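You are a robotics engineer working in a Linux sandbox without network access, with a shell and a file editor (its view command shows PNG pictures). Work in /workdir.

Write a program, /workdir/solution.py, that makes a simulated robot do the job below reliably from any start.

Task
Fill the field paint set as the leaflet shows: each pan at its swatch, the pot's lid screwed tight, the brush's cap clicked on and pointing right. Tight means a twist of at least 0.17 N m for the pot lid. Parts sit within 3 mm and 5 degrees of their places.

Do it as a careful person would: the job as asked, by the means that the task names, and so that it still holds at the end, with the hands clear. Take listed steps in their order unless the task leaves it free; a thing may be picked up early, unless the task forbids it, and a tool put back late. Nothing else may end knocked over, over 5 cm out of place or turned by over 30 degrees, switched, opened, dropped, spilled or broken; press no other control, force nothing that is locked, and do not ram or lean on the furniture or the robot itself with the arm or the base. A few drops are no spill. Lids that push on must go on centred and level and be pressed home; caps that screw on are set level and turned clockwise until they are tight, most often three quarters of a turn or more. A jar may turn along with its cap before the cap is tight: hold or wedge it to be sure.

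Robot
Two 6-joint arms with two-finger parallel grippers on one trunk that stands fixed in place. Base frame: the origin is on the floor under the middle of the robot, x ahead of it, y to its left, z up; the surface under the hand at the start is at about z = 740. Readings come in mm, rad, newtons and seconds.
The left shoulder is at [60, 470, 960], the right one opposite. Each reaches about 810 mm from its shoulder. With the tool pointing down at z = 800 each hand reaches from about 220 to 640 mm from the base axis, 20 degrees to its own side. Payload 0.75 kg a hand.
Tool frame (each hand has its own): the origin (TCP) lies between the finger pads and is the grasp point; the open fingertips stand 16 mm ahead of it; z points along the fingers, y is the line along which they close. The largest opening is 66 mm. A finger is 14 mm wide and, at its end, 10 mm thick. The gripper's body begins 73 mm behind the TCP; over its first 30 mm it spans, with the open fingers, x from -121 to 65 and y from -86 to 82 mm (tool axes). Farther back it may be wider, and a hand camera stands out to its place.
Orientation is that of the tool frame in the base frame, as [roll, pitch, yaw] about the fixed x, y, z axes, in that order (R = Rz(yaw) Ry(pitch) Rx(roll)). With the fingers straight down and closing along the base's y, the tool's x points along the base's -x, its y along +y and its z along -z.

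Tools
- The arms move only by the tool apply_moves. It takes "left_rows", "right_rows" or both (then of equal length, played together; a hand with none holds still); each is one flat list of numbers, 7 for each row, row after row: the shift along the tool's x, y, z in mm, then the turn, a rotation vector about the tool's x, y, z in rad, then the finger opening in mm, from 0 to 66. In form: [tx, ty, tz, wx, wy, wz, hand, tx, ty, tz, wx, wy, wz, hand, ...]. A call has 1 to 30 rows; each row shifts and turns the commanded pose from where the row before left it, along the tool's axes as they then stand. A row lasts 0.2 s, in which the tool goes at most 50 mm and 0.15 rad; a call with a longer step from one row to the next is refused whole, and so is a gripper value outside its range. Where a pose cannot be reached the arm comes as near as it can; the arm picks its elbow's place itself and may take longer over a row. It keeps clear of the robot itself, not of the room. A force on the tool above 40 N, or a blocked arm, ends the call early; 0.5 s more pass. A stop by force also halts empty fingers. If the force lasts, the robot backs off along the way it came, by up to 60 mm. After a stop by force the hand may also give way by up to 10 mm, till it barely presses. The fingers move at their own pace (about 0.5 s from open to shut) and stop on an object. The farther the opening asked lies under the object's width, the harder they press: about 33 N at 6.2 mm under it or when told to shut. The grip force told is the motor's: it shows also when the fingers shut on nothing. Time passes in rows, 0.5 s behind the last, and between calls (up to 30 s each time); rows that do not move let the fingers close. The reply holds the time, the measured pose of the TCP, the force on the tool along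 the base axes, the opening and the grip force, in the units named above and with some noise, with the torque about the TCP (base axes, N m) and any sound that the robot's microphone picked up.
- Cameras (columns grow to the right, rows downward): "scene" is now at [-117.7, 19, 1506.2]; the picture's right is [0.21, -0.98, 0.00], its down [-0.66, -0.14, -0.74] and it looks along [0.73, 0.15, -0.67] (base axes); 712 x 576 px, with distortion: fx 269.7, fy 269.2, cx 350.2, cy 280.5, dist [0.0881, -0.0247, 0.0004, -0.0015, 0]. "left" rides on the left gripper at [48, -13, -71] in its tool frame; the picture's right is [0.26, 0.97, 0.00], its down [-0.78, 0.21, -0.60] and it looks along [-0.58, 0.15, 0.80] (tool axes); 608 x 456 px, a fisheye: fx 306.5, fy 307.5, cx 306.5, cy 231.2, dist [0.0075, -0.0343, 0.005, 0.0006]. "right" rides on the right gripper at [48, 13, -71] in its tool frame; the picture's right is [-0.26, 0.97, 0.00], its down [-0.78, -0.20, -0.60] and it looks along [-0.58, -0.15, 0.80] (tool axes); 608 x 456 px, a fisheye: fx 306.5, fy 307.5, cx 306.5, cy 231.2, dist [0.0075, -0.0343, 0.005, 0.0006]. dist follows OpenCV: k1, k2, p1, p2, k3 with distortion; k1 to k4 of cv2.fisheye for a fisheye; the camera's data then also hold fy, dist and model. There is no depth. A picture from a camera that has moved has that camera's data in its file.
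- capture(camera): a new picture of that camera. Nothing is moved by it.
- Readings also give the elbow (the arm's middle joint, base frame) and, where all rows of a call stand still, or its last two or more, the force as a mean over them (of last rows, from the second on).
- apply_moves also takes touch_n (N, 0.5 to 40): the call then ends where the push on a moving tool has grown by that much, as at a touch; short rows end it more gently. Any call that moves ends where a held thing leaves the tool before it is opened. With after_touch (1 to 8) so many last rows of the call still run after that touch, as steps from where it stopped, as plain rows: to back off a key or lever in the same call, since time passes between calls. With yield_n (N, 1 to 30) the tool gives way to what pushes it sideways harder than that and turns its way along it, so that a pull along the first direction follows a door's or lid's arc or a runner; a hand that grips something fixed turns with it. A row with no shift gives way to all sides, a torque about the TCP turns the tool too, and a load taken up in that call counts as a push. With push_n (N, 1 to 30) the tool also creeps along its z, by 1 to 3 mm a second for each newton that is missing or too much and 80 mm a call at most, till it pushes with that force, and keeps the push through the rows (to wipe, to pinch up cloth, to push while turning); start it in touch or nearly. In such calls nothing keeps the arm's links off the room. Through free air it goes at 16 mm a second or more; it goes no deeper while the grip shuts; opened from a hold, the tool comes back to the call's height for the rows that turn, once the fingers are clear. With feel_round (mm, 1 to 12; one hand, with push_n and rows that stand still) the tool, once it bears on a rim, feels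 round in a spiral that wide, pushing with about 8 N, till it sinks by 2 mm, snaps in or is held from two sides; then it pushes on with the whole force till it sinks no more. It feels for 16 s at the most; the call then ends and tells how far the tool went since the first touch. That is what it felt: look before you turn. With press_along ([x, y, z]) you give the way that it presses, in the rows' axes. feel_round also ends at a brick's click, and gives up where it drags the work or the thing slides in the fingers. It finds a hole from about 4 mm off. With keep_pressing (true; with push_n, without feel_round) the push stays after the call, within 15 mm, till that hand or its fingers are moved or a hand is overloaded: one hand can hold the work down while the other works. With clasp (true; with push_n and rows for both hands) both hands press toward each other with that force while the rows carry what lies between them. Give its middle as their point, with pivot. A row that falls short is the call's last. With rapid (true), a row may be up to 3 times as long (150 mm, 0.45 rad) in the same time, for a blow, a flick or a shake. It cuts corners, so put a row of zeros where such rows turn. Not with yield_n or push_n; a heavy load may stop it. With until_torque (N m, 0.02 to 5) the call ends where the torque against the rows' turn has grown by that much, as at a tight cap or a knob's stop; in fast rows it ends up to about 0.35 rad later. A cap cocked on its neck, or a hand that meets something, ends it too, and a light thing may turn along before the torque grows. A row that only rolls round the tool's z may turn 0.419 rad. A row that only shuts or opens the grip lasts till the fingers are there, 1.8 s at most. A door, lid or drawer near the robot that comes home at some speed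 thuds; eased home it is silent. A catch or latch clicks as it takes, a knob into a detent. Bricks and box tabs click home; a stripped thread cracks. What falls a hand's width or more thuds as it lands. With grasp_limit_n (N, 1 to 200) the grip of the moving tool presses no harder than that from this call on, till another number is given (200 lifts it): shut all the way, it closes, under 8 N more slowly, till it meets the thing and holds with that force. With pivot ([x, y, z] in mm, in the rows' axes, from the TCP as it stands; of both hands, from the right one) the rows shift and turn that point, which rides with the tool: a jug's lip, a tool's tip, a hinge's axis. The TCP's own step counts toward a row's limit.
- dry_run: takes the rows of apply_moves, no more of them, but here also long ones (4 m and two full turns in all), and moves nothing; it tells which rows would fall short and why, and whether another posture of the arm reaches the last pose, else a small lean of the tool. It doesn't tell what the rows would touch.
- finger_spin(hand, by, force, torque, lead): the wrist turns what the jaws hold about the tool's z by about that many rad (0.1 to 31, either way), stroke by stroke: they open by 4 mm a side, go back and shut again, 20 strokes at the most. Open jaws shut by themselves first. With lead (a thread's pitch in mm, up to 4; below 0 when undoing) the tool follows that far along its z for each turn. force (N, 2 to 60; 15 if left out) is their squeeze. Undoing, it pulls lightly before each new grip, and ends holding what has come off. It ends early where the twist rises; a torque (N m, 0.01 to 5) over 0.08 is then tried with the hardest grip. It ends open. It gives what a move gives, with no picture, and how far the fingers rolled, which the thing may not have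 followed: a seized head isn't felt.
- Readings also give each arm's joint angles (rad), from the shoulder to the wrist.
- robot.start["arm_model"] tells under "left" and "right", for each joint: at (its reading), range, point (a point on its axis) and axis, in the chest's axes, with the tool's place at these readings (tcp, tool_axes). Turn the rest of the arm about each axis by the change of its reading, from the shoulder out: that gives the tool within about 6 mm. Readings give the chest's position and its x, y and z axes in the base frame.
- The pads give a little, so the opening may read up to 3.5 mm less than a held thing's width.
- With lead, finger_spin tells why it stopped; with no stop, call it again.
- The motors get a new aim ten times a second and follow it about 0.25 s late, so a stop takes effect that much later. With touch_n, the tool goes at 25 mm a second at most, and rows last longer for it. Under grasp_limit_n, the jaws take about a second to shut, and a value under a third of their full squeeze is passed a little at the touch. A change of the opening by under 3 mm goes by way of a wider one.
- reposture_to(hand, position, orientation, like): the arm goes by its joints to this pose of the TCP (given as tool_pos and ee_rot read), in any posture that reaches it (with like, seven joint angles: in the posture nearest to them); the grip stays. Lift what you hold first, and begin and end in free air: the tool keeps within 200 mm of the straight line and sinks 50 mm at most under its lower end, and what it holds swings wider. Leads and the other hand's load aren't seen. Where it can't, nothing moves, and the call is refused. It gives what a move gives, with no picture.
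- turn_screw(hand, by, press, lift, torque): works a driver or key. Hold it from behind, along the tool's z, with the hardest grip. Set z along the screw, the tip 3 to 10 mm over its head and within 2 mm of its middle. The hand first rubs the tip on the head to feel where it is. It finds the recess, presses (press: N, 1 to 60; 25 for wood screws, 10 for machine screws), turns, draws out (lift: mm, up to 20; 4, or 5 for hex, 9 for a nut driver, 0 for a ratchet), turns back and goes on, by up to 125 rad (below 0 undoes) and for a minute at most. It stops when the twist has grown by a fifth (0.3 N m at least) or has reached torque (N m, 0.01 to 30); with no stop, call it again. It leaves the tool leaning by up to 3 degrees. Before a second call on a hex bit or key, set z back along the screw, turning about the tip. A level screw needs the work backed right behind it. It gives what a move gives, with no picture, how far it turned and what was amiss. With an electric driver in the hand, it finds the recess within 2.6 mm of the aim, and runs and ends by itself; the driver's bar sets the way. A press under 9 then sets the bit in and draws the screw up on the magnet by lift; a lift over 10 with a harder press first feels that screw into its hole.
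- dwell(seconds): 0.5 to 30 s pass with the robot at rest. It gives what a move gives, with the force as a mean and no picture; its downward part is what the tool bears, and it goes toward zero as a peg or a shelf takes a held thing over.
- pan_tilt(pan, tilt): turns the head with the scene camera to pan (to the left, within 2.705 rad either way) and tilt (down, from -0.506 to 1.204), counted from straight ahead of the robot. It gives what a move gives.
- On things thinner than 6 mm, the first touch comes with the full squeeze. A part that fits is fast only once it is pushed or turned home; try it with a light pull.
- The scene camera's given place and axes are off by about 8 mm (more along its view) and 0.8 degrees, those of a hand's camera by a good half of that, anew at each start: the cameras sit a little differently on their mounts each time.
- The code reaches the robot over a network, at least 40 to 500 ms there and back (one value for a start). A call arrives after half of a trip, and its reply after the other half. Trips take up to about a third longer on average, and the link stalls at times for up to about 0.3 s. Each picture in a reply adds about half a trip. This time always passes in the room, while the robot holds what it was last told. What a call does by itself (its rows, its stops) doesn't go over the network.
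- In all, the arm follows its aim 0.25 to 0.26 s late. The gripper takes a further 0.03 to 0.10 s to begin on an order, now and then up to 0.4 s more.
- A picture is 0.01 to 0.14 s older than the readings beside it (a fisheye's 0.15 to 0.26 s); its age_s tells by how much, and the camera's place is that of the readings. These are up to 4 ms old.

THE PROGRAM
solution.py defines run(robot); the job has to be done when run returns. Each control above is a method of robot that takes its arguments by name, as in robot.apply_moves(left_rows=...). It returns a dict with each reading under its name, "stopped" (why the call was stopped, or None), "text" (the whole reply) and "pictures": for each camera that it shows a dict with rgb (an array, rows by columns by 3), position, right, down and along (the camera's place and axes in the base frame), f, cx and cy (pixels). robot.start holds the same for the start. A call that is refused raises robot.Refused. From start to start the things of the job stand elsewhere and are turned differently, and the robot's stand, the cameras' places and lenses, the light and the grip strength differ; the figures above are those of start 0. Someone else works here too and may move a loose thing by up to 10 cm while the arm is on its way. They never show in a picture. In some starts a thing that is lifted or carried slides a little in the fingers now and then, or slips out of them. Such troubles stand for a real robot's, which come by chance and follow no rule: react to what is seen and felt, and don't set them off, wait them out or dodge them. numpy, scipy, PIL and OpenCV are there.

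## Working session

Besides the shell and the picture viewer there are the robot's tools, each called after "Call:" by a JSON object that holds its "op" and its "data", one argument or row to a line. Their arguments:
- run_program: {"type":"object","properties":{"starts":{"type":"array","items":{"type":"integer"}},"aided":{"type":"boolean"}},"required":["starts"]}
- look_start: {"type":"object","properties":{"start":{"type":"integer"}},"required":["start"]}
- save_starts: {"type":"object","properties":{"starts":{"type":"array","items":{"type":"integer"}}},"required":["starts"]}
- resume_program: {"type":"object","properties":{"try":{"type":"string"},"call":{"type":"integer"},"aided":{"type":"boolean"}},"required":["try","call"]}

Start 0 reads:
time_s: 0.0
left_tool_pos: [364.4, 258.9, 998.9]
left_ee_rot: [3.135, -0.009, 3.14]
left_ft_force: [0.2, -0.3, -0.8]
left_moment: [0.01, -0.04, 0.05]
left_gripper_width: 66.0
left_gripper_force: 0.0
left_joint angles: [0.606, 0.061, 0.0, 1.702, 0.0, 1.389, 0.604]
left_elbow: [124.5, 427.2, 1257.4]
right_tool_pos: [344.8, -76.6, 988.9]
right_ee_rot: [-3.133, -0.009, -3.141]
right_ft_force: [-0.1, 1.1, -0.3]
right_moment: [0.04, 0.02, 0.01]
right_gripper_width: 66.0
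right_gripper_force: 0.1
right_joint angles: [0.944, 0.468, 0.0, 1.143, 0.002, 1.543, 0.942]
right_elbow: [170.3, -317.3, 1200.9]
chest position: [0.1, -0.0, 960.2]
chest axes: [[1.0, 0.0, 0.0], [0.0, 1.0, 0.0], [0.0, 0.0, 1.0]]
head pan, tilt: [0.209, 0.735]
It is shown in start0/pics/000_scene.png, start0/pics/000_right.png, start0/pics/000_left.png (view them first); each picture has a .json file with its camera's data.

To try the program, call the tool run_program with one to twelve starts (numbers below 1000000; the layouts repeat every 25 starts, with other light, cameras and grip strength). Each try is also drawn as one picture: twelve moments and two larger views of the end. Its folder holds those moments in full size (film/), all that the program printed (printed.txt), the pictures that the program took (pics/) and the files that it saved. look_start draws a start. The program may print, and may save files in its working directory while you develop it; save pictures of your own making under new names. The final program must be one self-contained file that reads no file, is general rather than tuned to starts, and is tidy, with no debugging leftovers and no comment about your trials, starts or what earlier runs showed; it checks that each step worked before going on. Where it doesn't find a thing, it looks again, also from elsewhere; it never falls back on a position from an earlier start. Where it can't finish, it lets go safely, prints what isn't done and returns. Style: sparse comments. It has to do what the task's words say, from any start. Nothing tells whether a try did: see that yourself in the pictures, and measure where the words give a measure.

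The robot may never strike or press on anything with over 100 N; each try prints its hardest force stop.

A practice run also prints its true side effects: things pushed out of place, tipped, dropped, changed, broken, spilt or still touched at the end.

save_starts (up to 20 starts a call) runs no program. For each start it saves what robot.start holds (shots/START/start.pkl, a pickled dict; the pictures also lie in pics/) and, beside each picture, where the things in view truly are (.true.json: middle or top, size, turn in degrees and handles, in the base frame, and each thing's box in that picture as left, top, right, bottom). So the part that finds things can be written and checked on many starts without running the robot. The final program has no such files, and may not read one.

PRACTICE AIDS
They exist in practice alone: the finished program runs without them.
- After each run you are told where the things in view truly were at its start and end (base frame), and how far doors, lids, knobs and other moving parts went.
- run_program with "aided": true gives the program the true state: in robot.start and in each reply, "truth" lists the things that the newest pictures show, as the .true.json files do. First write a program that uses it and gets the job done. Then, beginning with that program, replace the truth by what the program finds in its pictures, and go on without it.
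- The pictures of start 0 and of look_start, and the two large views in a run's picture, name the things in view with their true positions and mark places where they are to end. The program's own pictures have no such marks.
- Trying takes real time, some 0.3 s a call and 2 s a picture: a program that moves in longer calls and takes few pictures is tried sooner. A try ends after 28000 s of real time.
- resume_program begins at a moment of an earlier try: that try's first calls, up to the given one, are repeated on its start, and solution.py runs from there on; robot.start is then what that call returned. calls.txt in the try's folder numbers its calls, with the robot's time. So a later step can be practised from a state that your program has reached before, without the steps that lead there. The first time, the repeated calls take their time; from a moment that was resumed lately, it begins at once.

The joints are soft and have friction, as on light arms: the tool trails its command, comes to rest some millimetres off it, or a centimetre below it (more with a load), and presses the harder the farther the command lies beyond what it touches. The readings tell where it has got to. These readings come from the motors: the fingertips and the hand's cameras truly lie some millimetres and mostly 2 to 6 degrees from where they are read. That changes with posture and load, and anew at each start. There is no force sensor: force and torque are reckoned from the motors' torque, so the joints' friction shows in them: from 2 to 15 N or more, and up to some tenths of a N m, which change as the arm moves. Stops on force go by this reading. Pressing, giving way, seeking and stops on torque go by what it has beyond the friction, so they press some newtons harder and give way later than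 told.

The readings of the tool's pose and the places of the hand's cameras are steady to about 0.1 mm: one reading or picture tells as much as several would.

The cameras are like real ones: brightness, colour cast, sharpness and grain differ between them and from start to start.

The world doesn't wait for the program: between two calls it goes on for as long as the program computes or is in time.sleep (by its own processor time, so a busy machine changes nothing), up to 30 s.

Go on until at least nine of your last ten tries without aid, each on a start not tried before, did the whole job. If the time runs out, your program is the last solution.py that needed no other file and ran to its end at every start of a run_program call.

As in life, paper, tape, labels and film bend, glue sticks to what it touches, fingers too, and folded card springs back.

```bash
cd /workdir; ls -laR . | head -50; cat start0/pics/*.json; nproc; free -g; python3 -c "import cv2, scipy, numpy; print(cv2.__version__, scipy.__version__, numpy.__version__)"
```

```text
.:
total 16
drwxr-xr-x  4 agent agent 4096 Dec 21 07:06 .
drwxr-xr-x 22 root  root  4096 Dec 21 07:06 ..
drwxr-xr-x  2 agent agent 4096 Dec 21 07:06 pics
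drwxr-xr-x  3 agent agent 4096 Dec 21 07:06 start0

./pics:
total 8
drwxr-xr-x 2 agent agent 4096 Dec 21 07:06 .
drwxr-xr-x 4 agent agent 4096 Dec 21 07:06 ..

./start0:
total 12
drwxr-xr-x 3 agent agent 4096 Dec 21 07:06 .
drwxr-xr-x 4 agent agent 4096 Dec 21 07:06 ..
drwxr-xr-x 2 agent agent 4096 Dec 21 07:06 pics

./start0/pics:
total 1232
drwxr-xr-x 2 agent agent   4096 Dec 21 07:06 .
drwxr-xr-x 3 agent agent   4096 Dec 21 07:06 ..
-rw-r--r-- 1 agent agent    269 Jan  1  1970 000_left.json
-rw-r--r-- 1 agent agent 345644 Jan  1  1970 000_left.png
-rw-r--r-- 1 agent agent    271 Jan  1  1970 000_right.json
-rw-r--r-- 1 agent agent 350036 Jan  1  1970 000_right.png
-rw-r--r-- 1 agent agent    274 Jan  1  1970 000_scene.json
-rw-r--r-- 1 agent agent 539695 Jan  1  1970 000_scene.png
{"position": [317.3, 244.7, 1069.4], "right": [-0.2534, 0.9673, 0.0087], "down": [0.782, 0.1995, 0.5904], "along": [0.5695, 0.1565, -0.807], "f": 306.5, "cx": 306.5, "cy": 231.2, "fy": 307.5, "dist": [0.0075, -0.0343, 0.005, 0.0006], "model": "fisheye", "age_s": 0.242}{"position": [296.8, -63.8, 1059.9], "right": [0.2563, 0.9666, -0.0109], "down": [0.7814, -0.2005, 0.5909], "along": [0.5689, -0.16, -0.8067], "f": 306.5, "cx": 306.5, "cy": 231.2, "fy": 307.5, "dist": [0.0075, -0.0343, 0.005, 0.0006], "model": "fisheye", "age_s": 0.171}{"position": [-117.7, 19.0, 1506.2], "right": [0.208, -0.9781, 0.0], "down": [-0.6559, -0.1395, -0.7419], "along": [0.7257, 0.1543, -0.6705], "f": 269.7, "cx": 350.2, "cy": 280.5, "fy": 269.2, "dist": [0.0881, -0.0247, 0.0004, -0.0015, 0], "model": "radial", "age_s": 0.082}2
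               total        used        free      shared  buff/cache   available
Mem:               3           0           3           0           0           3
Swap:              0           0           0
4.12.0 1.16.1 2.3.5
```

View /workdir/start0/pics/000_scene.png

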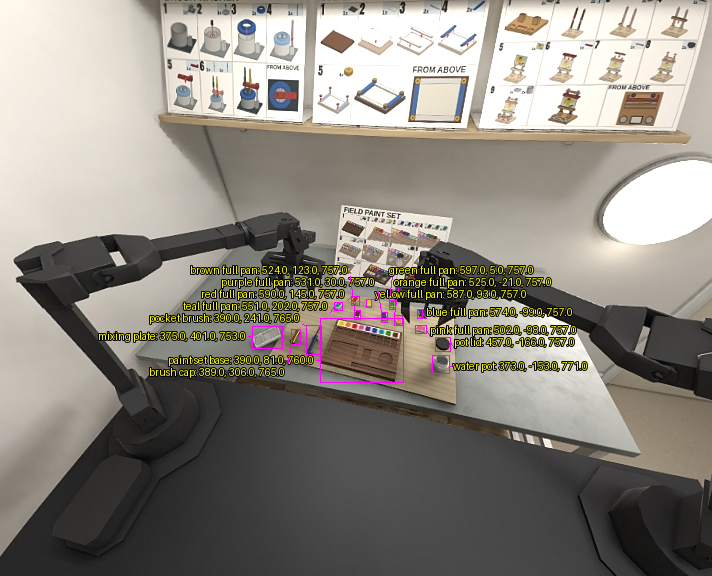

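View /workdir/start0/pics/000_right.png

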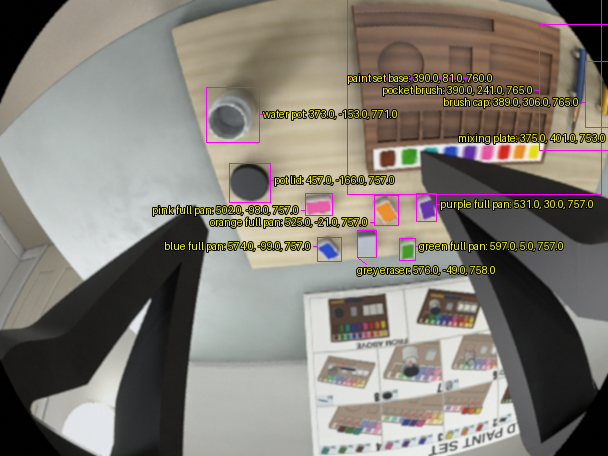

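View /workdir/start0/pics/000_left.png

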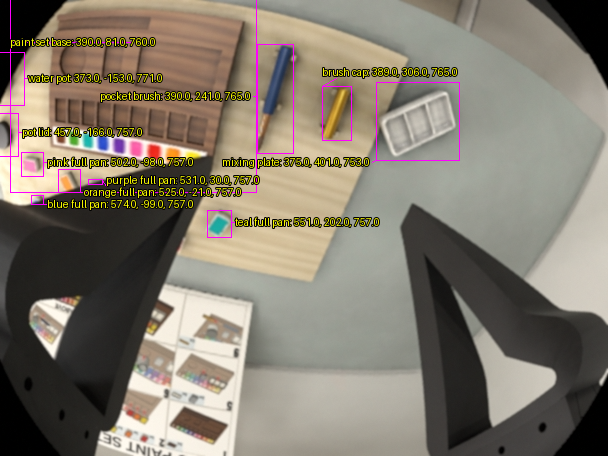

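Call:
{"op": "save_starts", "data": {
  "starts": [0,1,2,3,4,5,6,7,8,9,10,11,12]
}}

```text
shots/0: start.pkl, pics/000_scene.true.json, pics/000_right.true.json, pics/000_left.true.json
shots/1: start.pkl, pics/000_scene.true.json, pics/000_right.true.json, pics/000_left.true.json
shots/2: start.pkl, pics/000_scene.true.json, pics/000_right.true.json, pics/000_left.true.json
shots/3: start.pkl, pics/000_scene.true.json, pics/000_right.true.json, pics/000_left.true.json
shots/4: start.pkl, pics/000_scene.true.json, pics/000_right.true.json, pics/000_left.true.json
shots/5: start.pkl, pics/000_scene.true.json, pics/000_right.true.json, pics/000_left.true.json
shots/6: start.pkl, pics/000_scene.true.json, pics/000_right.true.json, pics/000_left.true.json
shots/7: start.pkl, pics/000_scene.true.json, pics/000_right.true.json, pics/000_left.true.json
shots/8: start.pkl, pics/000_scene.true.json, pics/000_right.true.json, pics/000_left.true.json
shots/9: start.pkl, pics/000_scene.true.json, pics/000_right.true.json, pics/000_left.true.json
shots/10: start.pkl, pics/000_scene.true.json, pics/000_right.true.json, pics/000_left.true.json
shots/11: start.pkl, pics/000_scene.true.json, pics/000_right.true.json, pics/000_left.true.json
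shots/12: start.pkl, pics/000_scene.true.json, pics/000_right.true.json, pics/000_left.true.json
```

Call:
{"op": "look_start", "data": {
  "start": 1
}}

```text
time_s: 0.0
left_tool_pos: [331.0, 125.6, 994.6]
left_ee_rot: [3.133, -0.007, 3.14]
left_ft_force: [0.0, 0.1, -0.1]
left_moment: [0.0, 0.01, 0.05]
left_gripper_width: 66.0
left_gripper_force: 0.1
left_joint angles: [0.904, 0.29, 0.0, 1.401, 0.0, 1.461, 0.902]
left_elbow: [148.4, 358.1, 1231.6]
right_tool_pos: [408.2, -234.7, 1024.3]
right_ee_rot: [-3.135, -0.007, -3.14]
right_ft_force: [-0.6, 0.8, -0.1]
right_moment: [-0.04, -0.01, -0.01]
right_gripper_width: 66.0
right_gripper_force: 0.0
right_joint angles: [0.595, 0.216, 0.0, 1.408, 0.0, 1.527, 0.592]
right_elbow: [160.2, -401.7, 1241.7]
chest position: [0.1, 0.0, 960.0]
chest axes: [[1.0, 0.0, 0.0], [0.0, 1.0, 0.0], [0.0, 0.0, 1.0]]
head pan, tilt: [-0.183, 0.951]
pictures: runs/002_start1/pics/000_scene.png, runs/002_start1/pics/000_right.png, runs/002_start1/pics/000_left.png
```

View /workdir/runs/002_start1/pics/000_scene.png

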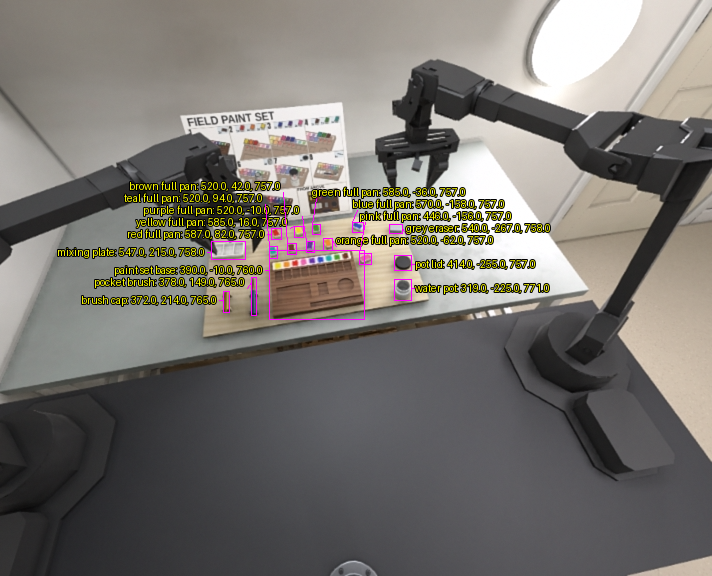

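View /workdir/runs/002_start1/pics/000_left.png

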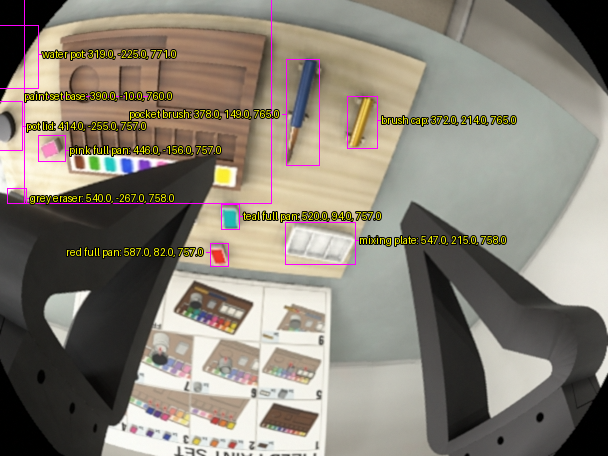

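```bash
cd /workdir; ls -R shots/0; cat shots/0/pics/000_scene.true.json; echo; python3 -c "
import pickle
d=pickle.load(open('shots/0/start.pkl','rb'))
for k,v in d.items():
    if k=='pictures':
        for c,p in v.items(): print(c,{kk:(vv if kk!='rgb' else vv.shape) for kk,vv in p.items()})
    else: print(k,repr(v))
"
```

```text
shots/0:
pics
start.pkl

shots/0/pics:
000_left.json
000_left.png
000_left.true.json
000_right.json
000_right.png
000_right.true.json
000_scene.json
000_scene.png
000_scene.true.json
{"time_s": 0.0, "things": [{"name": "paint set base", "centre": [390.0, 81.0, 760.0], "size": [226.0, 170.0, 18.0], "yaw": -94.0, "tilt": 0, "foot_top_z": [751.0, 769.0], "box": [320, 318, 403, 382]}, {"name": "yellow full pan", "centre": [587.0, 93.0, 757.0], "size": [19.0, 30.0, 13.0], "yaw": -85.0, "tilt": 0, "foot_top_z": [751.0, 764.0], "box": [366, 299, 371, 307]}, {"name": "orange full pan", "centre": [525.0, -21.0, 757.0], "size": [19.0, 30.0, 13.0], "yaw": 112.0, "tilt": 0, "foot_top_z": [751.0, 764.0], "box": [394, 315, 402, 325]}, {"name": "red full pan", "centre": [590.0, 145.0, 757.0], "size": [19.0, 30.0, 13.0], "yaw": -108.0, "tilt": 0, "foot_top_z": [751.0, 764.0], "box": [351, 296, 359, 305]}, {"name": "pink full pan", "centre": [502.0, -98.0, 757.0], "size": [19.0, 30.0, 13.0], "yaw": -4.0, "tilt": 0, "foot_top_z": [751.0, 764.0], "box": [415, 325, 426, 333]}, {"name": "purple full pan", "centre": [531.0, 30.0, 757.0], "size": [19.0, 30.0, 13.0], "yaw": -77.0, "tilt": 0, "foot_top_z": [751.0, 764.0], "box": [381, 312, 387, 322]}, {"name": "blue full pan", "centre": [574.0, -99.0, 757.0], "size": [19.0, 30.0, 13.0], "yaw": 111.0, "tilt": 0, "foot_top_z": [751.0, 764.0], "box": [417, 309, 422, 318]}, {"name": "teal full pan", "centre": [551.0,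 202.0, 757.0], "size": [19.0, 30.0, 13.0], "yaw": -117.0, "tilt": 0, "foot_top_z": [751.0, 764.0], "box": [334, 302, 342, 310]}, {"name": "green full pan", "centre": [597.0, 5.0, 757.0], "size": [19.0, 30.0, 13.0], "yaw": -91.0, "tilt": 0, "foot_top_z": [751.0, 764.0], "box": [389, 300, 395, 309]}, {"name": "brown full pan", "centre": [524.0, 123.0, 757.0], "size": [19.0, 30.0, 13.0], "yaw": -90.0, "tilt": 0, "foot_top_z": [751.0, 764.0], "box": [354, 310, 360, 319]}, {"name": "mixing plate", "centre": [375.0, 401.0, 753.0], "size": [85.0, 48.0, 14.0], "yaw": 130.0, "tilt": 7, "foot_top_z": [740.0, 766.0], "box": [252, 326, 282, 348]}, {"name": "grey eraser", "centre": [576.0, -49.0, 758.0], "size": [24.0, 36.0, 14.0], "yaw": -95.0, "tilt": 0, "foot_top_z": [751.0, 765.0]}, {"name": "water pot", "centre": [373.0, -153.0, 771.0], "size": [42.0, 42.0, 40.0], "yaw": 171.0, "tilt": 0, "foot_top_z": [751.0, 791.0], "box": [432, 355, 449, 373]}, {"name": "pocket brush", "centre": [390.0, 241.0, 765.0], "size": [12.0, 12.0, 116.0], "yaw": -94.0, "tilt": 90, "foot_top_z": [758.0, 772.0], "box": [306, 325, 321, 354]}, {"name": "pot lid", "centre": [457.0, -166.0, 757.0], "size": [44.0, 44.0, 12.0], "yaw": 62.0, "tilt": 0, "foot_top_z": [751.0, 763.0], "box": [435, 337, 450, 351]}, {"name": "brush cap", "centre": [389.0, 306.0, 765.0], "size": [12.0, 12.0, 54.0], "yaw": -94.0, "tilt": 90, "foot_top_z": [758.0, 772.0], "box": [291, 329, 300, 344]}]}
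stopped None
text 'time_s: 0.0\nleft_tool_pos: [364.4, 258.9, 998.9]\nleft_ee_rot: [3.135, -0.009, 3.14]\nleft_ft_force: [0.2, -0.3, -0.8]\nleft_moment: [0.01, -0.04, 0.05]\nleft_gripper_width: 66.0\nleft_gripper_force: 0.0\nleft_joint angles: [0.606, 0.061, 0.0, 1.702, 0.0, 1.389, 0.604]\nleft_elbow: [124.5, 427.2, 1257.4]\nright_tool_pos: [344.8, -76.6, 988.9]\nright_ee_rot: [-3.133, -0.009, -3.141]\nright_ft_force: [-0.1, 1.1, -0.3]\nright_moment: [0.04, 0.02, 0.01]\nright_gripper_width: 66.0\nright_gripper_force: 0.1\nright_joint angles: [0.944, 0.468, 0.0, 1.143, 0.002, 1.543, 0.942]\nright_elbow: [170.3, -317.3, 1200.9]\nchest position: [0.1, -0.0, 960.2]\nchest axes: [[1.0, 0.0, 0.0], [0.0, 1.0, 0.0], [0.0, 0.0, 1.0]]\nhead pan, tilt: [0.209, 0.735]'
time_s 0.0
left_tool_pos [364.4, 258.9, 998.9]
left_ee_rot [3.135, -0.009, 3.14]
left_ft_force [0.2, -0.3, -0.8]
left_moment [0.01, -0.04, 0.05]
left_gripper_width 66.0
left_gripper_force 0.0
left_joint angles [0.606, 0.061, 0.0, 1.702, 0.0, 1.389, 0.604]
left_elbow [124.5, 427.2, 1257.4]
right_tool_pos [344.8, -76.6, 988.9]
right_ee_rot [-3.133, -0.009, -3.141]
right_ft_force [-0.1, 1.1, -0.3]
right_moment [0.04, 0.02, 0.01]
right_gripper_width 66.0
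right_gripper_force 0.1
right_joint angles [0.944, 0.468, 0.0, 1.143, 0.002, 1.543, 0.942]
right_elbow [170.3, -317.3, 1200.9]
chest position [0.1, -0.0, 960.2]
chest axes [[1.0, 0.0, 0.0], [0.0, 1.0, 0.0], [0.0, 0.0, 1.0]]
head pan, tilt [0.209, 0.735]
scene {'position': array([-117.7,   19. , 1506.2]), 'right': array([ 0.208 , -0.9781,  0.    ]), 'down': array([-0.6559, -0.1395, -0.7419]), 'along': array([ 0.7257,  0.1543, -0.6705]), 'f': 269.7, 'cx': 350.2, 'cy': 280.5, 'fy': 269.2, 'dist': array([ 0.0881, -0.0247,  0.0004, -0.0015,  0.    ]), 'model': 'radial', 'age_s': 0.082, 'rgb': (576, 712, 3)}
right {'position': array([ 296.8,  -63.8, 1059.9]), 'right': array([ 0.2563,  0.9666, -0.0109]), 'down': array([ 0.7814, -0.2005,  0.5909]), 'along': array([ 0.5689, -0.16  , -0.8067]), 'f': 306.5, 'cx': 306.5, 'cy': 231.2, 'fy': 307.5, 'dist': array([ 0.0075, -0.0343,  0.005 ,  0.0006]), 'model': 'fisheye', 'age_s': 0.171, 'rgb': (456, 608, 3)}
left {'position': array([ 317.3,  244.7, 1069.4]), 'right': array([-0.2534,  0.9673,  0.0087]), 'down': array([0.782 , 0.1995, 0.5904]), 'along': array([ 0.5695,  0.1565, -0.807 ]), 'f': 306.5, 'cx': 306.5, 'cy': 231.2, 'fy': 307.5, 'dist': array([ 0.0075, -0.0343,  0.005 ,  0.0006]), 'model': 'fisheye', 'age_s': 0.242, 'rgb': (456, 608, 3)}
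arm_model {'left': {'at': [0.60615, 0.06161, 0.0, 1.70082, -0.00017, 1.38981, 0.60353], 'range': [[-3.05433, 3.05433], [-1.81514, 1.22173], [0.0, 0.0], [0.03491, 3.10669], [-3.05433, 3.05433], [-1.8326, 2.19911], [-3.05433, 3.05433]], 'point': [[60.0, 470.0, -48.0], [60.0, 470.0, 0.0], [60.0, 470.0, 0.0], [124.0, 425.6, 295.8], [285.4, 313.8, 257.6], [366.1, 257.9, 238.6], [365.2, 258.5, 133.9]], 'axis': [[0.0, 0.0, -1.0], [0.5696, 0.8219, 0.0], [0.0, 0.0, 0.0], [0.5696, 0.8219, 0.0], [-0.8068, 0.5592, 0.1906], [0.5697, 0.8219, 0.0001], [0.0088, -0.0062, 0.9999]], 'slides': [False, False, False, False, False, False, False], 'tcp': [364.4, 259.1, 38.9], 'tool_axes': [[-1.0, 0.0017, 0.008], [0.0017, 1.0, 0.0062], [-0.008, 0.0062, -0.9999]]}, 'right': {'at': [0.9437, 0.46792, 0.0, 1.14406, 0.00192, 1.54235, 0.9423], 'range': [[-3.05433, 3.05433], [-1.81514, 1.22173], [0.0, 0.0], [0.03491, 3.10669], [-3.05433, 3.05433], [-1.8326, 2.19911], [-3.05433, 3.05433]], 'point': [[60.0, -470.0, -48.1], [60.0, -470.0, 0.0], [60.0, -470.0, 0.0], [170.6, -317.4, 240.9], [287.8, -155.6, 232.7], [346.5, -74.7, 228.6], [345.5, -75.7, 123.9]], 'axis': [[0.0, 0.0, 1.0], [-0.8097, 0.5868, 0.0], [0.0, 0.0, 0.0], [-0.8097, 0.5868, 0.0], [0.5863, 0.8091, -0.0411], [-0.8097, 0.5869, 0.002], [-0.0091, -0.0091, -0.9999]], 'slides': [False, False, False, False, False, False, False], 'tcp': [344.7, -76.5, 28.9], 'tool_axes': [[-1.0, -0.0004, 0.0083], [-0.0005, 1.0, -0.0091], [-0.0083, -0.0091, -0.9999]]}}
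```

```bash
cd /workdir; cat > /tmp/t.py <<'E'
import json,glob,pickle
for s in range(13):
    th={}
    for f in glob.glob(f'shots/{s}/pics/*.true.json'):
        for t in json.load(open(f))['things']:
            th[t['name']]=t
    d=pickle.load(open(f'shots/{s}/start.pkl','rb'))
    print('== start',s,d['left_tool_pos'],d['right_tool_pos'],d['head pan, tilt'],d['chest position'],[ (c,p['rgb'].shape,p['f']) for c,p in d['pictures'].items()])
    for n,t in th.items(): print('  ',n,t['centre'],t['size'],t['yaw'],t['tilt'],t['foot_top_z'],{k:v for k,v in t.items() if k not in('name','centre','size','yaw','tilt','foot_top_z','box')})
E
python3 /tmp/t.py
```

```text
== start 0 [364.4, 258.9, 998.9] [344.8, -76.6, 988.9] [0.209, 0.735] [0.1, -0.0, 960.2] [('scene', (576, 712, 3), 269.7), ('right', (456, 608, 3), 306.5), ('left', (456, 608, 3), 306.5)]
   paint set base [390.0, 81.0, 760.0] [226.0, 170.0, 18.0] -94.0 0 [751.0, 769.0] {}
   yellow full pan [587.0, 93.0, 757.0] [19.0, 30.0, 13.0] -85.0 0 [751.0, 764.0] {}
   orange full pan [525.0, -21.0, 757.0] [19.0, 30.0, 13.0] 112.0 0 [751.0, 764.0] {}
   red full pan [590.0, 145.0, 757.0] [19.0, 30.0, 13.0] -108.0 0 [751.0, 764.0] {}
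   pink full pan [502.0, -98.0, 757.0] [19.0, 30.0, 13.0] -4.0 0 [751.0, 764.0] {}
   purple full pan [531.0, 30.0, 757.0] [19.0, 30.0, 13.0] -77.0 0 [751.0, 764.0] {}
   blue full pan [574.0, -99.0, 757.0] [19.0, 30.0, 13.0] 111.0 0 [751.0, 764.0] {}
   teal full pan [551.0, 202.0, 757.0] [19.0, 30.0, 13.0] -117.0 0 [751.0, 764.0] {}
   green full pan [597.0, 5.0, 757.0] [19.0, 30.0, 13.0] -91.0 0 [751.0, 764.0] {}
   brown full pan [524.0, 123.0, 757.0] [19.0, 30.0, 13.0] -90.0 0 [751.0, 764.0] {}
   mixing plate [375.0, 401.0, 753.0] [85.0, 48.0, 14.0] 130.0 7 [740.0, 766.0] {}
   grey eraser [576.0, -49.0, 758.0] [24.0, 36.0, 14.0] -95.0 0 [751.0, 765.0] {}
   water pot [373.0, -153.0, 771.0] [42.0, 42.0, 40.0] 171.0 0 [751.0, 791.0] {}
   pocket brush [390.0, 241.0, 765.0] [12.0, 12.0, 116.0] -94.0 90 [758.0, 772.0] {}
   pot lid [457.0, -166.0, 757.0] [44.0, 44.0, 12.0] 62.0 0 [751.0, 763.0] {}
   brush cap [389.0, 306.0, 765.0] [12.0, 12.0, 54.0] -94.0 90 [758.0, 772.0] {}
== start 1 [331.0, 125.6, 994.6] [408.2, -234.7, 1024.3] [-0.183, 0.951] [0.1, 0.0, 960.0] [('scene', (576, 712, 3), 336.4), ('right', (456, 608, 3), 306.5), ('left', (456, 608, 3), 306.5)]
   paint set base [390.0, -10.0, 760.0] [226.0, 170.0, 18.0] -90.0 0 [751.0, 769.0] {}
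   yellow full pan [585.0, 16.0, 757.0] [19.0, 30.0, 13.0] -81.0 0 [751.0, 764.0] {}
   orange full pan [520.0, -62.0, 757.0] [19.0, 30.0, 13.0] -81.0 0 [751.0, 764.0] {}
   red full pan [587.0, 82.0, 757.0] [19.0, 30.0, 13.0] -74.0 0 [751.0, 764.0] {}
   pink full pan [446.0, -156.0, 757.0] [19.0, 30.0, 13.0] 17.0 0 [751.0, 764.0] {}
   purple full pan [520.0, -10.0, 757.0] [19.0, 30.0, 13.0] -104.0 0 [751.0, 764.0] {}
   blue full pan [570.0, -158.0, 757.0] [19.0, 30.0, 13.0] -40.0 0 [751.0, 764.0] {}
   teal full pan [520.0, 94.0, 757.0] [19.0, 30.0, 13.0] -81.0 0 [751.0, 764.0] {}
   green full pan [585.0, -36.0, 757.0] [19.0, 30.0, 13.0] -86.0 0 [751.0, 764.0] {}
   brown full pan [520.0, 42.0, 757.0] [19.0, 30.0, 13.0] -86.0 0 [751.0, 764.0] {}
   mixing plate [547.0, 215.0, 758.0] [85.0, 48.0, 14.0] 85.0 0 [751.0, 765.0] {}
   grey eraser [540.0, -267.0, 758.0] [24.0, 36.0, 14.0] 165.0 0 [751.0, 765.0] {}
   water pot [319.0, -225.0, 771.0] [42.0, 42.0, 40.0] 109.0 0 [751.0, 791.0] {}
   pocket brush [378.0, 149.0, 765.0] [12.0, 12.0, 116.0] -90.0 90 [758.0, 772.0] {}
   pot lid [414.0, -255.0, 757.0] [44.0, 44.0, 12.0] -45.0 0 [751.0, 763.0] {}
   brush cap [372.0, 214.0, 765.0] [12.0, 12.0, 54.0] -90.0 90 [758.0, 772.0] {}
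== start 2 [394.8, 136.9, 965.2] [342.1, -240.8, 1039.2] [-0.002, 0.785] [0.2, 0.1, 960.0] [('scene', (576, 712, 3), 298.4), ('right', (456, 608, 3), 306.5), ('left', (456, 608, 3), 306.5)]
   paint set base [391.0, -69.0, 760.0] [226.0, 170.0, 18.0] -92.0 0 [751.0, 769.0] {}
   yellow full pan [607.0, -36.0, 757.0] [19.0, 30.0, 13.0] 123.0 0 [751.0, 764.0] {}
   orange full pan [519.0, -125.0, 757.0] [19.0, 30.0, 13.0] -83.0 0 [751.0, 764.0] {}
   red full pan [585.0, 56.0, 757.0] [19.0, 30.0, 13.0] -14.0 0 [751.0, 764.0] {}
   pink full pan [518.0, -224.0, 757.0] [19.0, 30.0, 13.0] 91.0 0 [751.0, 764.0] {}
   purple full pan [521.0, -73.0, 757.0] [19.0, 30.0, 13.0] -106.0 0 [751.0, 764.0] {}
   blue full pan [610.0, -207.0, 757.0] [19.0, 30.0, 13.0] 140.0 0 [751.0, 764.0] {}
   teal full pan [524.0, 31.0, 757.0] [19.0, 30.0, 13.0] -83.0 0 [751.0, 764.0] {}
   green full pan [544.0, -162.0, 757.0] [19.0, 30.0, 13.0] 78.0 0 [751.0, 764.0] {}
   brown full pan [522.0, -21.0, 757.0] [19.0, 30.0, 13.0] -88.0 0 [751.0, 764.0] {}
   mixing plate [508.0, 234.0, 754.0] [85.0, 48.0, 14.0] 131.0 9 [740.0, 768.0] {}
   grey eraser [539.0, -351.0, 758.0] [24.0, 36.0, 14.0] 147.0 0 [751.0, 765.0] {}
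   water pot [290.0, -306.0, 771.0] [42.0, 42.0, 40.0] 116.0 0 [751.0, 791.0] {}
   pocket brush [384.0, 91.0, 765.0] [12.0, 12.0, 116.0] -92.0 90 [758.0, 772.0] {}
   pot lid [435.0, -241.0, 757.0] [44.0, 44.0, 12.0] 49.0 0 [751.0, 763.0] {}
   brush cap [381.0, 156.0, 765.0] [12.0, 12.0, 54.0] -92.0 90 [758.0, 772.0] {}
== start 3 [266.5, 115.8, 1085.3] [322.9, -145.2, 1028.1] [-0.101, 0.962] [-0.0, 0.1, 960.0] [('scene', (576, 712, 3), 344.2), ('right', (456, 608, 3), 306.5), ('left', (456, 608, 3), 306.5)]
   paint set base [384.0, -23.0, 760.0] [226.0, 170.0, 18.0] -92.0 0 [751.0, 769.0] {}
   yellow full pan [579.0, 32.0, 757.0] [19.0, 30.0, 13.0] -21.0 0 [751.0, 764.0] {}
   orange full pan [508.0, -126.0, 757.0] [19.0, 30.0, 13.0] 1.0 0 [751.0, 764.0] {}
   red full pan [577.0, 94.0, 757.0] [19.0, 30.0, 13.0] 132.0 0 [751.0, 764.0] {}
   pink full pan [550.0, -160.0, 757.0] [19.0, 30.0, 13.0] -24.0 0 [751.0, 764.0] {}
   purple full pan [515.0, -51.0, 757.0] [19.0, 30.0, 13.0] -167.0 0 [751.0, 764.0] {}
   blue full pan [576.0, -109.0, 757.0] [19.0, 30.0, 13.0] -106.0 0 [751.0, 764.0] {}
   teal full pan [495.0, 115.0, 757.0] [19.0, 30.0, 13.0] 179.0 0 [751.0, 764.0] {}
   green full pan [578.0, -57.0, 757.0] [19.0, 30.0, 13.0] -88.0 0 [751.0, 764.0] {}
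   brown full pan [531.0, 12.0, 757.0] [19.0, 30.0, 13.0] 119.0 0 [751.0, 764.0] {}
   mixing plate [484.0, 262.0, 756.0] [85.0, 48.0, 14.0] 34.0 12 [740.0, 772.0] {}
   grey eraser [538.0, -306.0, 758.0] [24.0, 36.0, 14.0] -22.0 0 [751.0, 765.0] {}
   water pot [317.0, -202.0, 771.0] [42.0, 42.0, 40.0] -8.0 0 [751.0, 791.0] {}
   pocket brush [379.0, 137.0, 765.0] [12.0, 12.0, 116.0] -92.0 90 [758.0, 772.0] {}
   pot lid [385.0, -192.0, 757.0] [44.0, 44.0, 12.0] -2.0 0 [751.0, 763.0] {}
   brush cap [375.0, 202.0, 765.0] [12.0, 12.0, 54.0] -92.0 90 [758.0, 772.0] {}
== start 4 [274.5, 94.7, 1083.7] [346.9, -234.3, 1035.6] [-0.035, 0.88] [0.0, 0.2, 960.0] [('scene', (576, 712, 3), 271.0), ('right', (456, 608, 3), 306.5), ('left', (456, 608, 3), 306.5)]
   paint set base [349.0, -88.0, 760.0] [226.0, 170.0, 18.0] 94.0 0 [751.0, 769.0] {}
   yellow full pan [573.0, -9.0, 757.0] [19.0, 30.0, 13.0] -79.0 0 [751.0, 764.0] {}
   orange full pan [511.0, -89.0, 757.0] [19.0, 30.0, 13.0] -79.0 0 [751.0, 764.0] {}
   red full pan [556.0, 91.0, 757.0] [19.0, 30.0, 13.0] 83.0 0 [751.0, 764.0] {}
   pink full pan [517.0, -213.0, 757.0] [19.0, 30.0, 13.0] -70.0 0 [751.0, 764.0] {}
   purple full pan [509.0, -37.0, 757.0] [19.0, 30.0, 13.0] -102.0 0 [751.0, 764.0] {}
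   blue full pan [533.0, -144.0, 757.0] [19.0, 30.0, 13.0] -72.0 0 [751.0, 764.0] {}
   teal full pan [459.0, 98.0, 757.0] [19.0, 30.0, 13.0] 79.0 0 [751.0, 764.0] {}
   green full pan [575.0, -61.0, 757.0] [19.0, 30.0, 13.0] -84.0 0 [751.0, 764.0] {}
   brown full pan [508.0, 14.0, 757.0] [19.0, 30.0, 13.0] -84.0 0 [751.0, 764.0] {}
   mixing plate [417.0, 259.0, 755.0] [85.0, 48.0, 14.0] 145.0 10 [740.0, 769.0] {}
   grey eraser [575.0, 45.0, 758.0] [24.0, 36.0, 14.0] -163.0 0 [751.0, 765.0] {}
   water pot [350.0, -279.0, 771.0] [42.0, 42.0, 40.0] -38.0 0 [751.0, 791.0] {}
   pocket brush [362.0, 117.0, 765.0] [12.0, 12.0, 116.0] -88.0 90 [758.0, 772.0] {}
   pot lid [451.0, -240.0, 757.0] [44.0, 44.0, 12.0] -88.0 0 [751.0, 763.0] {}
   brush cap [354.0, 182.0, 765.0] [12.0, 12.0, 54.0] -88.0 90 [758.0, 772.0] {}
== start 5 [314.2, 163.8, 1078.6] [268.6, -109.1, 1068.0] [0.133, 0.993] [0.0, 0.1, 960.0] [('scene', (576, 712, 3), 283.6), ('right', (456, 608, 3), 306.5), ('left', (456, 608, 3), 306.5)]
   paint set base [389.0, 57.0, 760.0] [226.0, 170.0, 18.0] -91.0 0 [751.0, 769.0] {}
   yellow full pan [585.0, 79.0, 757.0] [19.0, 30.0, 13.0] -82.0 0 [751.0, 764.0] {}
   orange full pan [518.0, 2.0, 757.0] [19.0, 30.0, 13.0] -82.0 0 [751.0, 764.0] {}
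   red full pan [604.0, 160.0, 757.0] [19.0, 30.0, 13.0] 54.0 0 [751.0, 764.0] {}
   pink full pan [510.0, -98.0, 757.0] [19.0, 30.0, 13.0] -174.0 0 [751.0, 764.0] {}
   purple full pan [519.0, 54.0, 757.0] [19.0, 30.0, 13.0] -105.0 0 [751.0, 764.0] {}
   blue full pan [565.0, -94.0, 757.0] [19.0, 30.0, 13.0] -133.0 0 [751.0, 764.0] {}
   teal full pan [530.0, 166.0, 757.0] [19.0, 30.0, 13.0] -174.0 0 [751.0, 764.0] {}
   green full pan [567.0, 27.0, 757.0] [19.0, 30.0, 13.0] -71.0 0 [751.0, 764.0] {}
   brown full pan [530.0, 99.0, 757.0] [19.0, 30.0, 13.0] -59.0 0 [751.0, 764.0] {}
   mixing plate [471.0, 331.0, 758.0] [85.0, 48.0, 14.0] 117.0 0 [751.0, 765.0] {}
   grey eraser [394.0, -232.0, 755.0] [24.0, 36.0, 14.0] -146.0 23 [740.0, 770.0] {}
   water pot [337.0, -185.0, 771.0] [42.0, 42.0, 40.0] 163.0 0 [751.0, 791.0] {}
   pocket brush [380.0, 216.0, 765.0] [12.0, 12.0, 116.0] -91.0 90 [758.0, 772.0] {}
   pot lid [439.0, -131.0, 757.0] [44.0, 44.0, 12.0] -105.0 0 [751.0, 763.0] {}
   brush cap [375.0, 281.0, 765.0] [12.0, 12.0, 54.0] -91.0 90 [758.0, 772.0] {}
== start 6 [380.5, 174.1, 995.9] [313.0, -165.5, 1068.4] [-0.096, 1.0] [-0.1, -0.0, 960.3] [('scene', (576, 712, 3), 304.8), ('right', (456, 608, 3), 306.5), ('left', (456, 608, 3), 306.5)]
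   paint set base [376.0, -7.0, 760.0] [226.0, 170.0, 18.0] -89.0 0 [751.0, 769.0] {}
   yellow full pan [570.0, 22.0, 757.0] [19.0, 30.0, 13.0] -80.0 0 [751.0, 764.0] {}
   orange full pan [529.0, -134.0, 757.0] [19.0, 30.0, 13.0] 148.0 0 [751.0, 764.0] {}
   red full pan [560.0, 77.0, 757.0] [19.0, 30.0, 13.0] -46.0 0 [751.0, 764.0] {}
   pink full pan [519.0, -188.0, 757.0] [19.0, 30.0, 13.0] -19.0 0 [751.0, 764.0] {}
   purple full pan [506.0, -5.0, 757.0] [19.0, 30.0, 13.0] -103.0 0 [751.0, 764.0] {}
   blue full pan [572.0, -82.0, 757.0] [19.0, 30.0, 13.0] -103.0 0 [751.0, 764.0] {}
   teal full pan [504.0, 131.0, 757.0] [19.0, 30.0, 13.0] -51.0 0 [751.0, 764.0] {}
   green full pan [598.0, -34.0, 757.0] [19.0, 30.0, 13.0] 56.0 0 [751.0, 764.0] {}
   brown full pan [505.0, 47.0, 757.0] [19.0, 30.0, 13.0] -85.0 0 [751.0, 764.0] {}
   mixing plate [383.0, 315.0, 753.0] [85.0, 48.0, 14.0] -58.0 7 [740.0, 766.0] {}
   grey eraser [320.0, -279.0, 758.0] [24.0, 36.0, 14.0] 78.0 0 [751.0, 765.0] {}
   water pot [344.0, -208.0, 771.0] [42.0, 42.0, 40.0] -89.0 0 [751.0, 791.0] {}
   pocket brush [361.0, 152.0, 765.0] [12.0, 12.0, 116.0] -89.0 90 [758.0, 772.0] {}
   pot lid [429.0, -234.0, 757.0] [44.0, 44.0, 12.0] 0.0 0 [751.0, 763.0] {}
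   brush cap [354.0, 217.0, 765.0] [12.0, 12.0, 54.0] -89.0 90 [758.0, 772.0] {}
== start 7 [314.2, 163.9, 1092.4] [334.9, -114.4, 1000.7] [0.138, 0.958] [-0.1, 0.1, 960.0] [('scene', (576, 712, 3), 335.7), ('right', (456, 608, 3), 306.5), ('left', (456, 608, 3), 306.5)]
   paint set base [371.0, -6.0, 760.0] [226.0, 170.0, 18.0] -89.0 0 [751.0, 769.0] {}
   yellow full pan [565.0, 23.0, 757.0] [19.0, 30.0, 13.0] -80.0 0 [751.0, 764.0] {}
   orange full pan [487.0, -87.0, 757.0] [19.0, 30.0, 13.0] 173.0 0 [751.0, 764.0] {}
   red full pan [576.0, 82.0, 757.0] [19.0, 30.0, 13.0] 168.0 0 [751.0, 764.0] {}
   pink full pan [516.0, -153.0, 757.0] [19.0, 30.0, 13.0] 24.0 0 [751.0, 764.0] {}
   purple full pan [501.0, -4.0, 757.0] [19.0, 30.0, 13.0] -103.0 0 [751.0, 764.0] {}
   blue full pan [582.0, -110.0, 757.0] [19.0, 30.0, 13.0] 57.0 0 [751.0, 764.0] {}
   teal full pan [489.0, 94.0, 757.0] [19.0, 30.0, 13.0] 148.0 0 [751.0, 764.0] {}
   green full pan [566.0, -29.0, 757.0] [19.0, 30.0, 13.0] -85.0 0 [751.0, 764.0] {}
   brown full pan [500.0, 48.0, 757.0] [19.0, 30.0, 13.0] -85.0 0 [751.0, 764.0] {}
   mixing plate [538.0, 240.0, 758.0] [85.0, 48.0, 14.0] 12.0 0 [751.0, 765.0] {}
   grey eraser [557.0, -256.0, 758.0] [24.0, 36.0, 14.0] 171.0 0 [751.0, 765.0] {}
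   water pot [310.0, -183.0, 771.0] [42.0, 42.0, 40.0] 129.0 0 [751.0, 791.0] {}
   pocket brush [356.0, 153.0, 765.0] [12.0, 12.0, 116.0] -89.0 90 [758.0, 772.0] {}
   pot lid [437.0, -253.0, 757.0] [44.0, 44.0, 12.0] -133.0 0 [751.0, 763.0] {}
   brush cap [349.0, 217.0, 765.0] [12.0, 12.0, 54.0] -89.0 90 [758.0, 772.0] {}
== start 8 [332.2, 122.8, 1051.6] [366.5, -201.9, 1033.4] [0.024, 0.801] [-0.0, -0.0, 960.1] [('scene', (576, 712, 3), 365.6), ('right', (456, 608, 3), 306.5), ('left', (456, 608, 3), 306.5)]
   paint set base [340.0, -60.0, 760.0] [226.0, 170.0, 18.0] -90.0 0 [751.0, 769.0] {}
   yellow full pan [535.0, -34.0, 757.0] [19.0, 30.0, 13.0] -81.0 0 [751.0, 764.0] {}
   orange full pan [470.0, -112.0, 757.0] [19.0, 30.0, 13.0] -81.0 0 [751.0, 764.0] {}
   red full pan [564.0, 18.0, 757.0] [19.0, 30.0, 13.0] 141.0 0 [751.0, 764.0] {}
   pink full pan [501.0, -156.0, 757.0] [19.0, 30.0, 13.0] -65.0 0 [751.0, 764.0] {}
   purple full pan [456.0, -53.0, 757.0] [19.0, 30.0, 13.0] -25.0 0 [751.0, 764.0] {}
   blue full pan [535.0, -219.0, 757.0] [19.0, 30.0, 13.0] 91.0 0 [751.0, 764.0] {}
   teal full pan [457.0, 51.0, 757.0] [19.0, 30.0, 13.0] -41.0 0 [751.0, 764.0] {}
   green full pan [551.0, -80.0, 757.0] [19.0, 30.0, 13.0] -34.0 0 [751.0, 764.0] {}
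   brown full pan [470.0, -8.0, 757.0] [19.0, 30.0, 13.0] -86.0 0 [751.0, 764.0] {}
   mixing plate [434.0, 242.0, 753.0] [85.0, 48.0, 14.0] -170.0 12 [740.0, 767.0] {}
   grey eraser [369.0, -349.0, 755.0] [24.0, 36.0, 14.0] 45.0 23 [740.0, 769.0] {}
   water pot [282.0, -253.0, 771.0] [42.0, 42.0, 40.0] -8.0 0 [751.0, 791.0] {}
   pocket brush [328.0, 99.0, 765.0] [12.0, 12.0, 116.0] -90.0 90 [758.0, 772.0] {}
   pot lid [441.0, -278.0, 757.0] [44.0, 44.0, 12.0] 2.0 0 [751.0, 763.0] {}
   brush cap [322.0, 164.0, 765.0] [12.0, 12.0, 54.0] -90.0 90 [758.0, 772.0] {}
== start 9 [397.5, 129.9, 965.6] [351.5, -226.8, 1029.9] [0.054, 0.873] [0.0, -0.0, 959.9] [('scene', (576, 712, 3), 352.2), ('right', (456, 608, 3), 306.5), ('left', (456, 608, 3), 306.5)]
   paint set base [340.0, -71.0, 760.0] [226.0, 170.0, 18.0] -89.0 0 [751.0, 769.0] {}
   yellow full pan [535.0, -41.0, 757.0] [19.0, 30.0, 13.0] -80.0 0 [751.0, 764.0] {}
   orange full pan [471.0, -108.0, 757.0] [19.0, 30.0, 13.0] 92.0 0 [751.0, 764.0] {}
   red full pan [534.0, 11.0, 757.0] [19.0, 30.0, 13.0] -103.0 0 [751.0, 764.0] {}
   pink full pan [472.0, -173.0, 757.0] [19.0, 30.0, 13.0] -85.0 0 [751.0, 764.0] {}
   purple full pan [470.0, -69.0, 757.0] [19.0, 30.0, 13.0] -103.0 0 [751.0, 764.0] {}
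   blue full pan [512.0, -216.0, 757.0] [19.0, 30.0, 13.0] -172.0 0 [751.0, 764.0] {}
   teal full pan [468.0, 35.0, 757.0] [19.0, 30.0, 13.0] -80.0 0 [751.0, 764.0] {}
   green full pan [536.0, -93.0, 757.0] [19.0, 30.0, 13.0] -85.0 0 [751.0, 764.0] {}
   brown full pan [469.0, -17.0, 757.0] [19.0, 30.0, 13.0] -85.0 0 [751.0, 764.0] {}
   mixing plate [559.0, 171.0, 758.0] [85.0, 48.0, 14.0] -38.0 0 [751.0, 765.0] {}
   grey eraser [479.0, -311.0, 758.0] [24.0, 36.0, 14.0] 14.0 0 [751.0, 765.0] {}
   water pot [345.0, -275.0, 771.0] [42.0, 42.0, 40.0] 45.0 0 [751.0, 791.0] {}
   pocket brush [325.0, 88.0, 765.0] [12.0, 12.0, 116.0] -89.0 90 [758.0, 772.0] {}
   pot lid [409.0, -270.0, 757.0] [44.0, 44.0, 12.0] -89.0 0 [751.0, 763.0] {}
   brush cap [318.0, 153.0, 765.0] [12.0, 12.0, 54.0] -89.0 90 [758.0, 772.0] {}
== start 10 [335.3, 113.7, 1052.9] [315.1, -161.8, 1061.5] [0.035, 0.747] [-0.0, -0.1, 960.0] [('scene', (576, 712, 3), 326.9), ('right', (456, 608, 3), 306.5), ('left', (456, 608, 3), 306.5)]
   paint set base [388.0, -30.0, 760.0] [226.0, 170.0, 18.0] -88.0 0 [751.0, 769.0] {}
   yellow full pan [582.0, 2.0, 757.0] [19.0, 30.0, 13.0] -79.0 0 [751.0, 764.0] {}
   orange full pan [504.0, -80.0, 757.0] [19.0, 30.0, 13.0] 158.0 0 [751.0, 764.0] {}
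   red full pan [566.0, 77.0, 757.0] [19.0, 30.0, 13.0] 177.0 0 [751.0, 764.0] {}
   pink full pan [521.0, -130.0, 757.0] [19.0, 30.0, 13.0] -84.0 0 [751.0, 764.0] {}
   purple full pan [533.0, -31.0, 757.0] [19.0, 30.0, 13.0] -78.0 0 [751.0, 764.0] {}
   blue full pan [572.0, -161.0, 757.0] [19.0, 30.0, 13.0] 169.0 0 [751.0, 764.0] {}
   teal full pan [515.0, 78.0, 757.0] [19.0, 30.0, 13.0] -79.0 0 [751.0, 764.0] {}
   green full pan [603.0, -49.0, 757.0] [19.0, 30.0, 13.0] -31.0 0 [751.0, 764.0] {}
   brown full pan [517.0, 26.0, 757.0] [19.0, 30.0, 13.0] -84.0 0 [751.0, 764.0] {}
   mixing plate [401.0, 262.0, 756.0] [85.0, 48.0, 14.0] 36.0 12 [740.0, 772.0] {}
   grey eraser [533.0, -220.0, 758.0] [24.0, 36.0, 14.0] -22.0 0 [751.0, 765.0] {}
   water pot [375.0, -265.0, 771.0] [42.0, 42.0, 40.0] 104.0 0 [751.0, 791.0] {}
   pocket brush [372.0, 129.0, 765.0] [12.0, 12.0, 116.0] -88.0 90 [758.0, 772.0] {}
   pot lid [448.0, -186.0, 757.0] [44.0, 44.0, 12.0] -164.0 0 [751.0, 763.0] {}
   brush cap [364.0, 194.0, 765.0] [12.0, 12.0, 54.0] -88.0 90 [758.0, 772.0] {}
== start 11 [265.0, 118.3, 1067.9] [371.8, -191.5, 1030.1] [-0.01, 1.016] [0.2, 0.1, 959.9] [('scene', (576, 712, 3), 367.1), ('right', (456, 608, 3), 306.5), ('left', (456, 608, 3), 306.5)]
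   paint set base [390.0, -10.0, 760.0] [226.0, 170.0, 18.0] -90.0 0 [751.0, 769.0] {}
   yellow full pan [585.0, 16.0, 757.0] [19.0, 30.0, 13.0] -81.0 0 [751.0, 764.0] {}
   orange full pan [506.0, -75.0, 757.0] [19.0, 30.0, 13.0] -17.0 0 [751.0, 764.0] {}
   red full pan [578.0, 116.0, 757.0] [19.0, 30.0, 13.0] -71.0 0 [751.0, 764.0] {}
   pink full pan [521.0, -165.0, 757.0] [19.0, 30.0, 13.0] 31.0 0 [751.0, 764.0] {}
   purple full pan [526.0, -20.0, 757.0] [19.0, 30.0, 13.0] -47.0 0 [751.0, 764.0] {}
   blue full pan [561.0, -106.0, 757.0] [19.0, 30.0, 13.0] -70.0 0 [751.0, 764.0] {}
   teal full pan [520.0, 94.0, 757.0] [19.0, 30.0, 13.0] -81.0 0 [751.0, 764.0] {}
   green full pan [585.0, -36.0, 757.0] [19.0, 30.0, 13.0] -86.0 0 [751.0, 764.0] {}
   brown full pan [513.0, 31.0, 757.0] [19.0, 30.0, 13.0] -152.0 0 [751.0, 764.0] {}
   mixing plate [335.0, 303.0, 754.0] [85.0, 48.0, 14.0] 129.0 8 [740.0, 767.0] {}
   grey eraser [302.0, -229.0, 758.0] [24.0, 36.0, 14.0] -84.0 0 [751.0, 765.0] {}
   water pot [371.0, -194.0, 771.0] [42.0, 42.0, 40.0] -93.0 0 [751.0, 791.0] {}
   pocket brush [378.0, 149.0, 765.0] [12.0, 12.0, 116.0] -90.0 90 [758.0, 772.0] {}
   pot lid [434.0, -257.0, 757.0] [44.0, 44.0, 12.0] -158.0 0 [751.0, 763.0] {}
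   brush cap [372.0, 214.0, 765.0] [12.0, 12.0, 54.0] -90.0 90 [758.0, 772.0] {}
== start 12 [330.6, 126.6, 1032.9] [304.9, -180.2, 1086.5] [-0.159, 0.846] [0.0, -0.0, 960.0] [('scene', (576, 712, 3), 343.5), ('right', (456, 608, 3), 306.5), ('left', (456, 608, 3), 306.5)]
   paint set base [340.0, -60.0, 760.0] [226.0, 170.0, 18.0] -90.0 0 [751.0, 769.0] {}
   yellow full pan [535.0, -34.0, 757.0] [19.0, 30.0, 13.0] -81.0 0 [751.0, 764.0] {}
   orange full pan [470.0, -112.0, 757.0] [19.0, 30.0, 13.0] -81.0 0 [751.0, 764.0] {}
   red full pan [535.0, 18.0, 757.0] [19.0, 30.0, 13.0] -104.0 0 [751.0, 764.0] {}
   pink full pan [515.0, -195.0, 757.0] [19.0, 30.0, 13.0] 83.0 0 [751.0, 764.0] {}
   purple full pan [470.0, -60.0, 757.0] [19.0, 30.0, 13.0] -104.0 0 [751.0, 764.0] {}
   blue full pan [535.0, -138.0, 757.0] [19.0, 30.0, 13.0] -104.0 0 [751.0, 764.0] {}
   teal full pan [470.0, 44.0, 757.0] [19.0, 30.0, 13.0] -81.0 0 [751.0, 764.0] {}
   green full pan [535.0, -86.0, 757.0] [19.0, 30.0, 13.0] -86.0 0 [751.0, 764.0] {}
   brown full pan [470.0, -8.0, 757.0] [19.0, 30.0, 13.0] -86.0 0 [751.0, 764.0] {}
   mixing plate [557.0, 131.0, 758.0] [85.0, 48.0, 14.0] -83.0 0 [751.0, 765.0] {}
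   grey eraser [464.0, -181.0, 758.0] [24.0, 36.0, 14.0] 148.0 0 [751.0, 765.0] {}
   water pot [241.0, -249.0, 771.0] [42.0, 42.0, 40.0] 14.0 0 [751.0, 791.0] {}
   pocket brush [328.0, 99.0, 765.0] [12.0, 12.0, 116.0] -90.0 90 [758.0, 772.0] {}
   pot lid [443.0, -302.0, 757.0] [44.0, 44.0, 12.0] -49.0 0 [751.0, 763.0] {}
   brush cap [322.0, 164.0, 765.0] [12.0, 12.0, 54.0] -90.0 90 [758.0, 772.0] {}
```

Call:
{"op": "save_starts", "data": {
  "starts": [13,14,15,16,17,18,19,20,21,22,23,24]
}}

```text
shots/13: start.pkl, pics/000_scene.true.json, pics/000_right.true.json, pics/000_left.true.json
shots/14: start.pkl, pics/000_scene.true.json, pics/000_right.true.json, pics/000_left.true.json
shots/15: start.pkl, pics/000_scene.true.json, pics/000_right.true.json, pics/000_left.true.json
shots/16: start.pkl, pics/000_scene.true.json, pics/000_right.true.json, pics/000_left.true.json
shots/17: start.pkl, pics/000_scene.true.json, pics/000_right.true.json, pics/000_left.true.json
shots/18: start.pkl, pics/000_scene.true.json, pics/000_right.true.json, pics/000_left.true.json
shots/19: start.pkl, pics/000_scene.true.json, pics/000_right.true.json, pics/000_left.true.json
shots/20: start.pkl, pics/000_scene.true.json, pics/000_right.true.json, pics/000_left.true.json
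shots/21: start.pkl, pics/000_scene.true.json, pics/000_right.true.json, pics/000_left.true.json
shots/22: start.pkl, pics/000_scene.true.json, pics/000_right.true.json, pics/000_left.true.json
shots/23: start.pkl, pics/000_scene.true.json, pics/000_right.true.json, pics/000_left.true.json
shots/24: start.pkl, pics/000_scene.true.json, pics/000_right.true.json, pics/000_left.true.json
```

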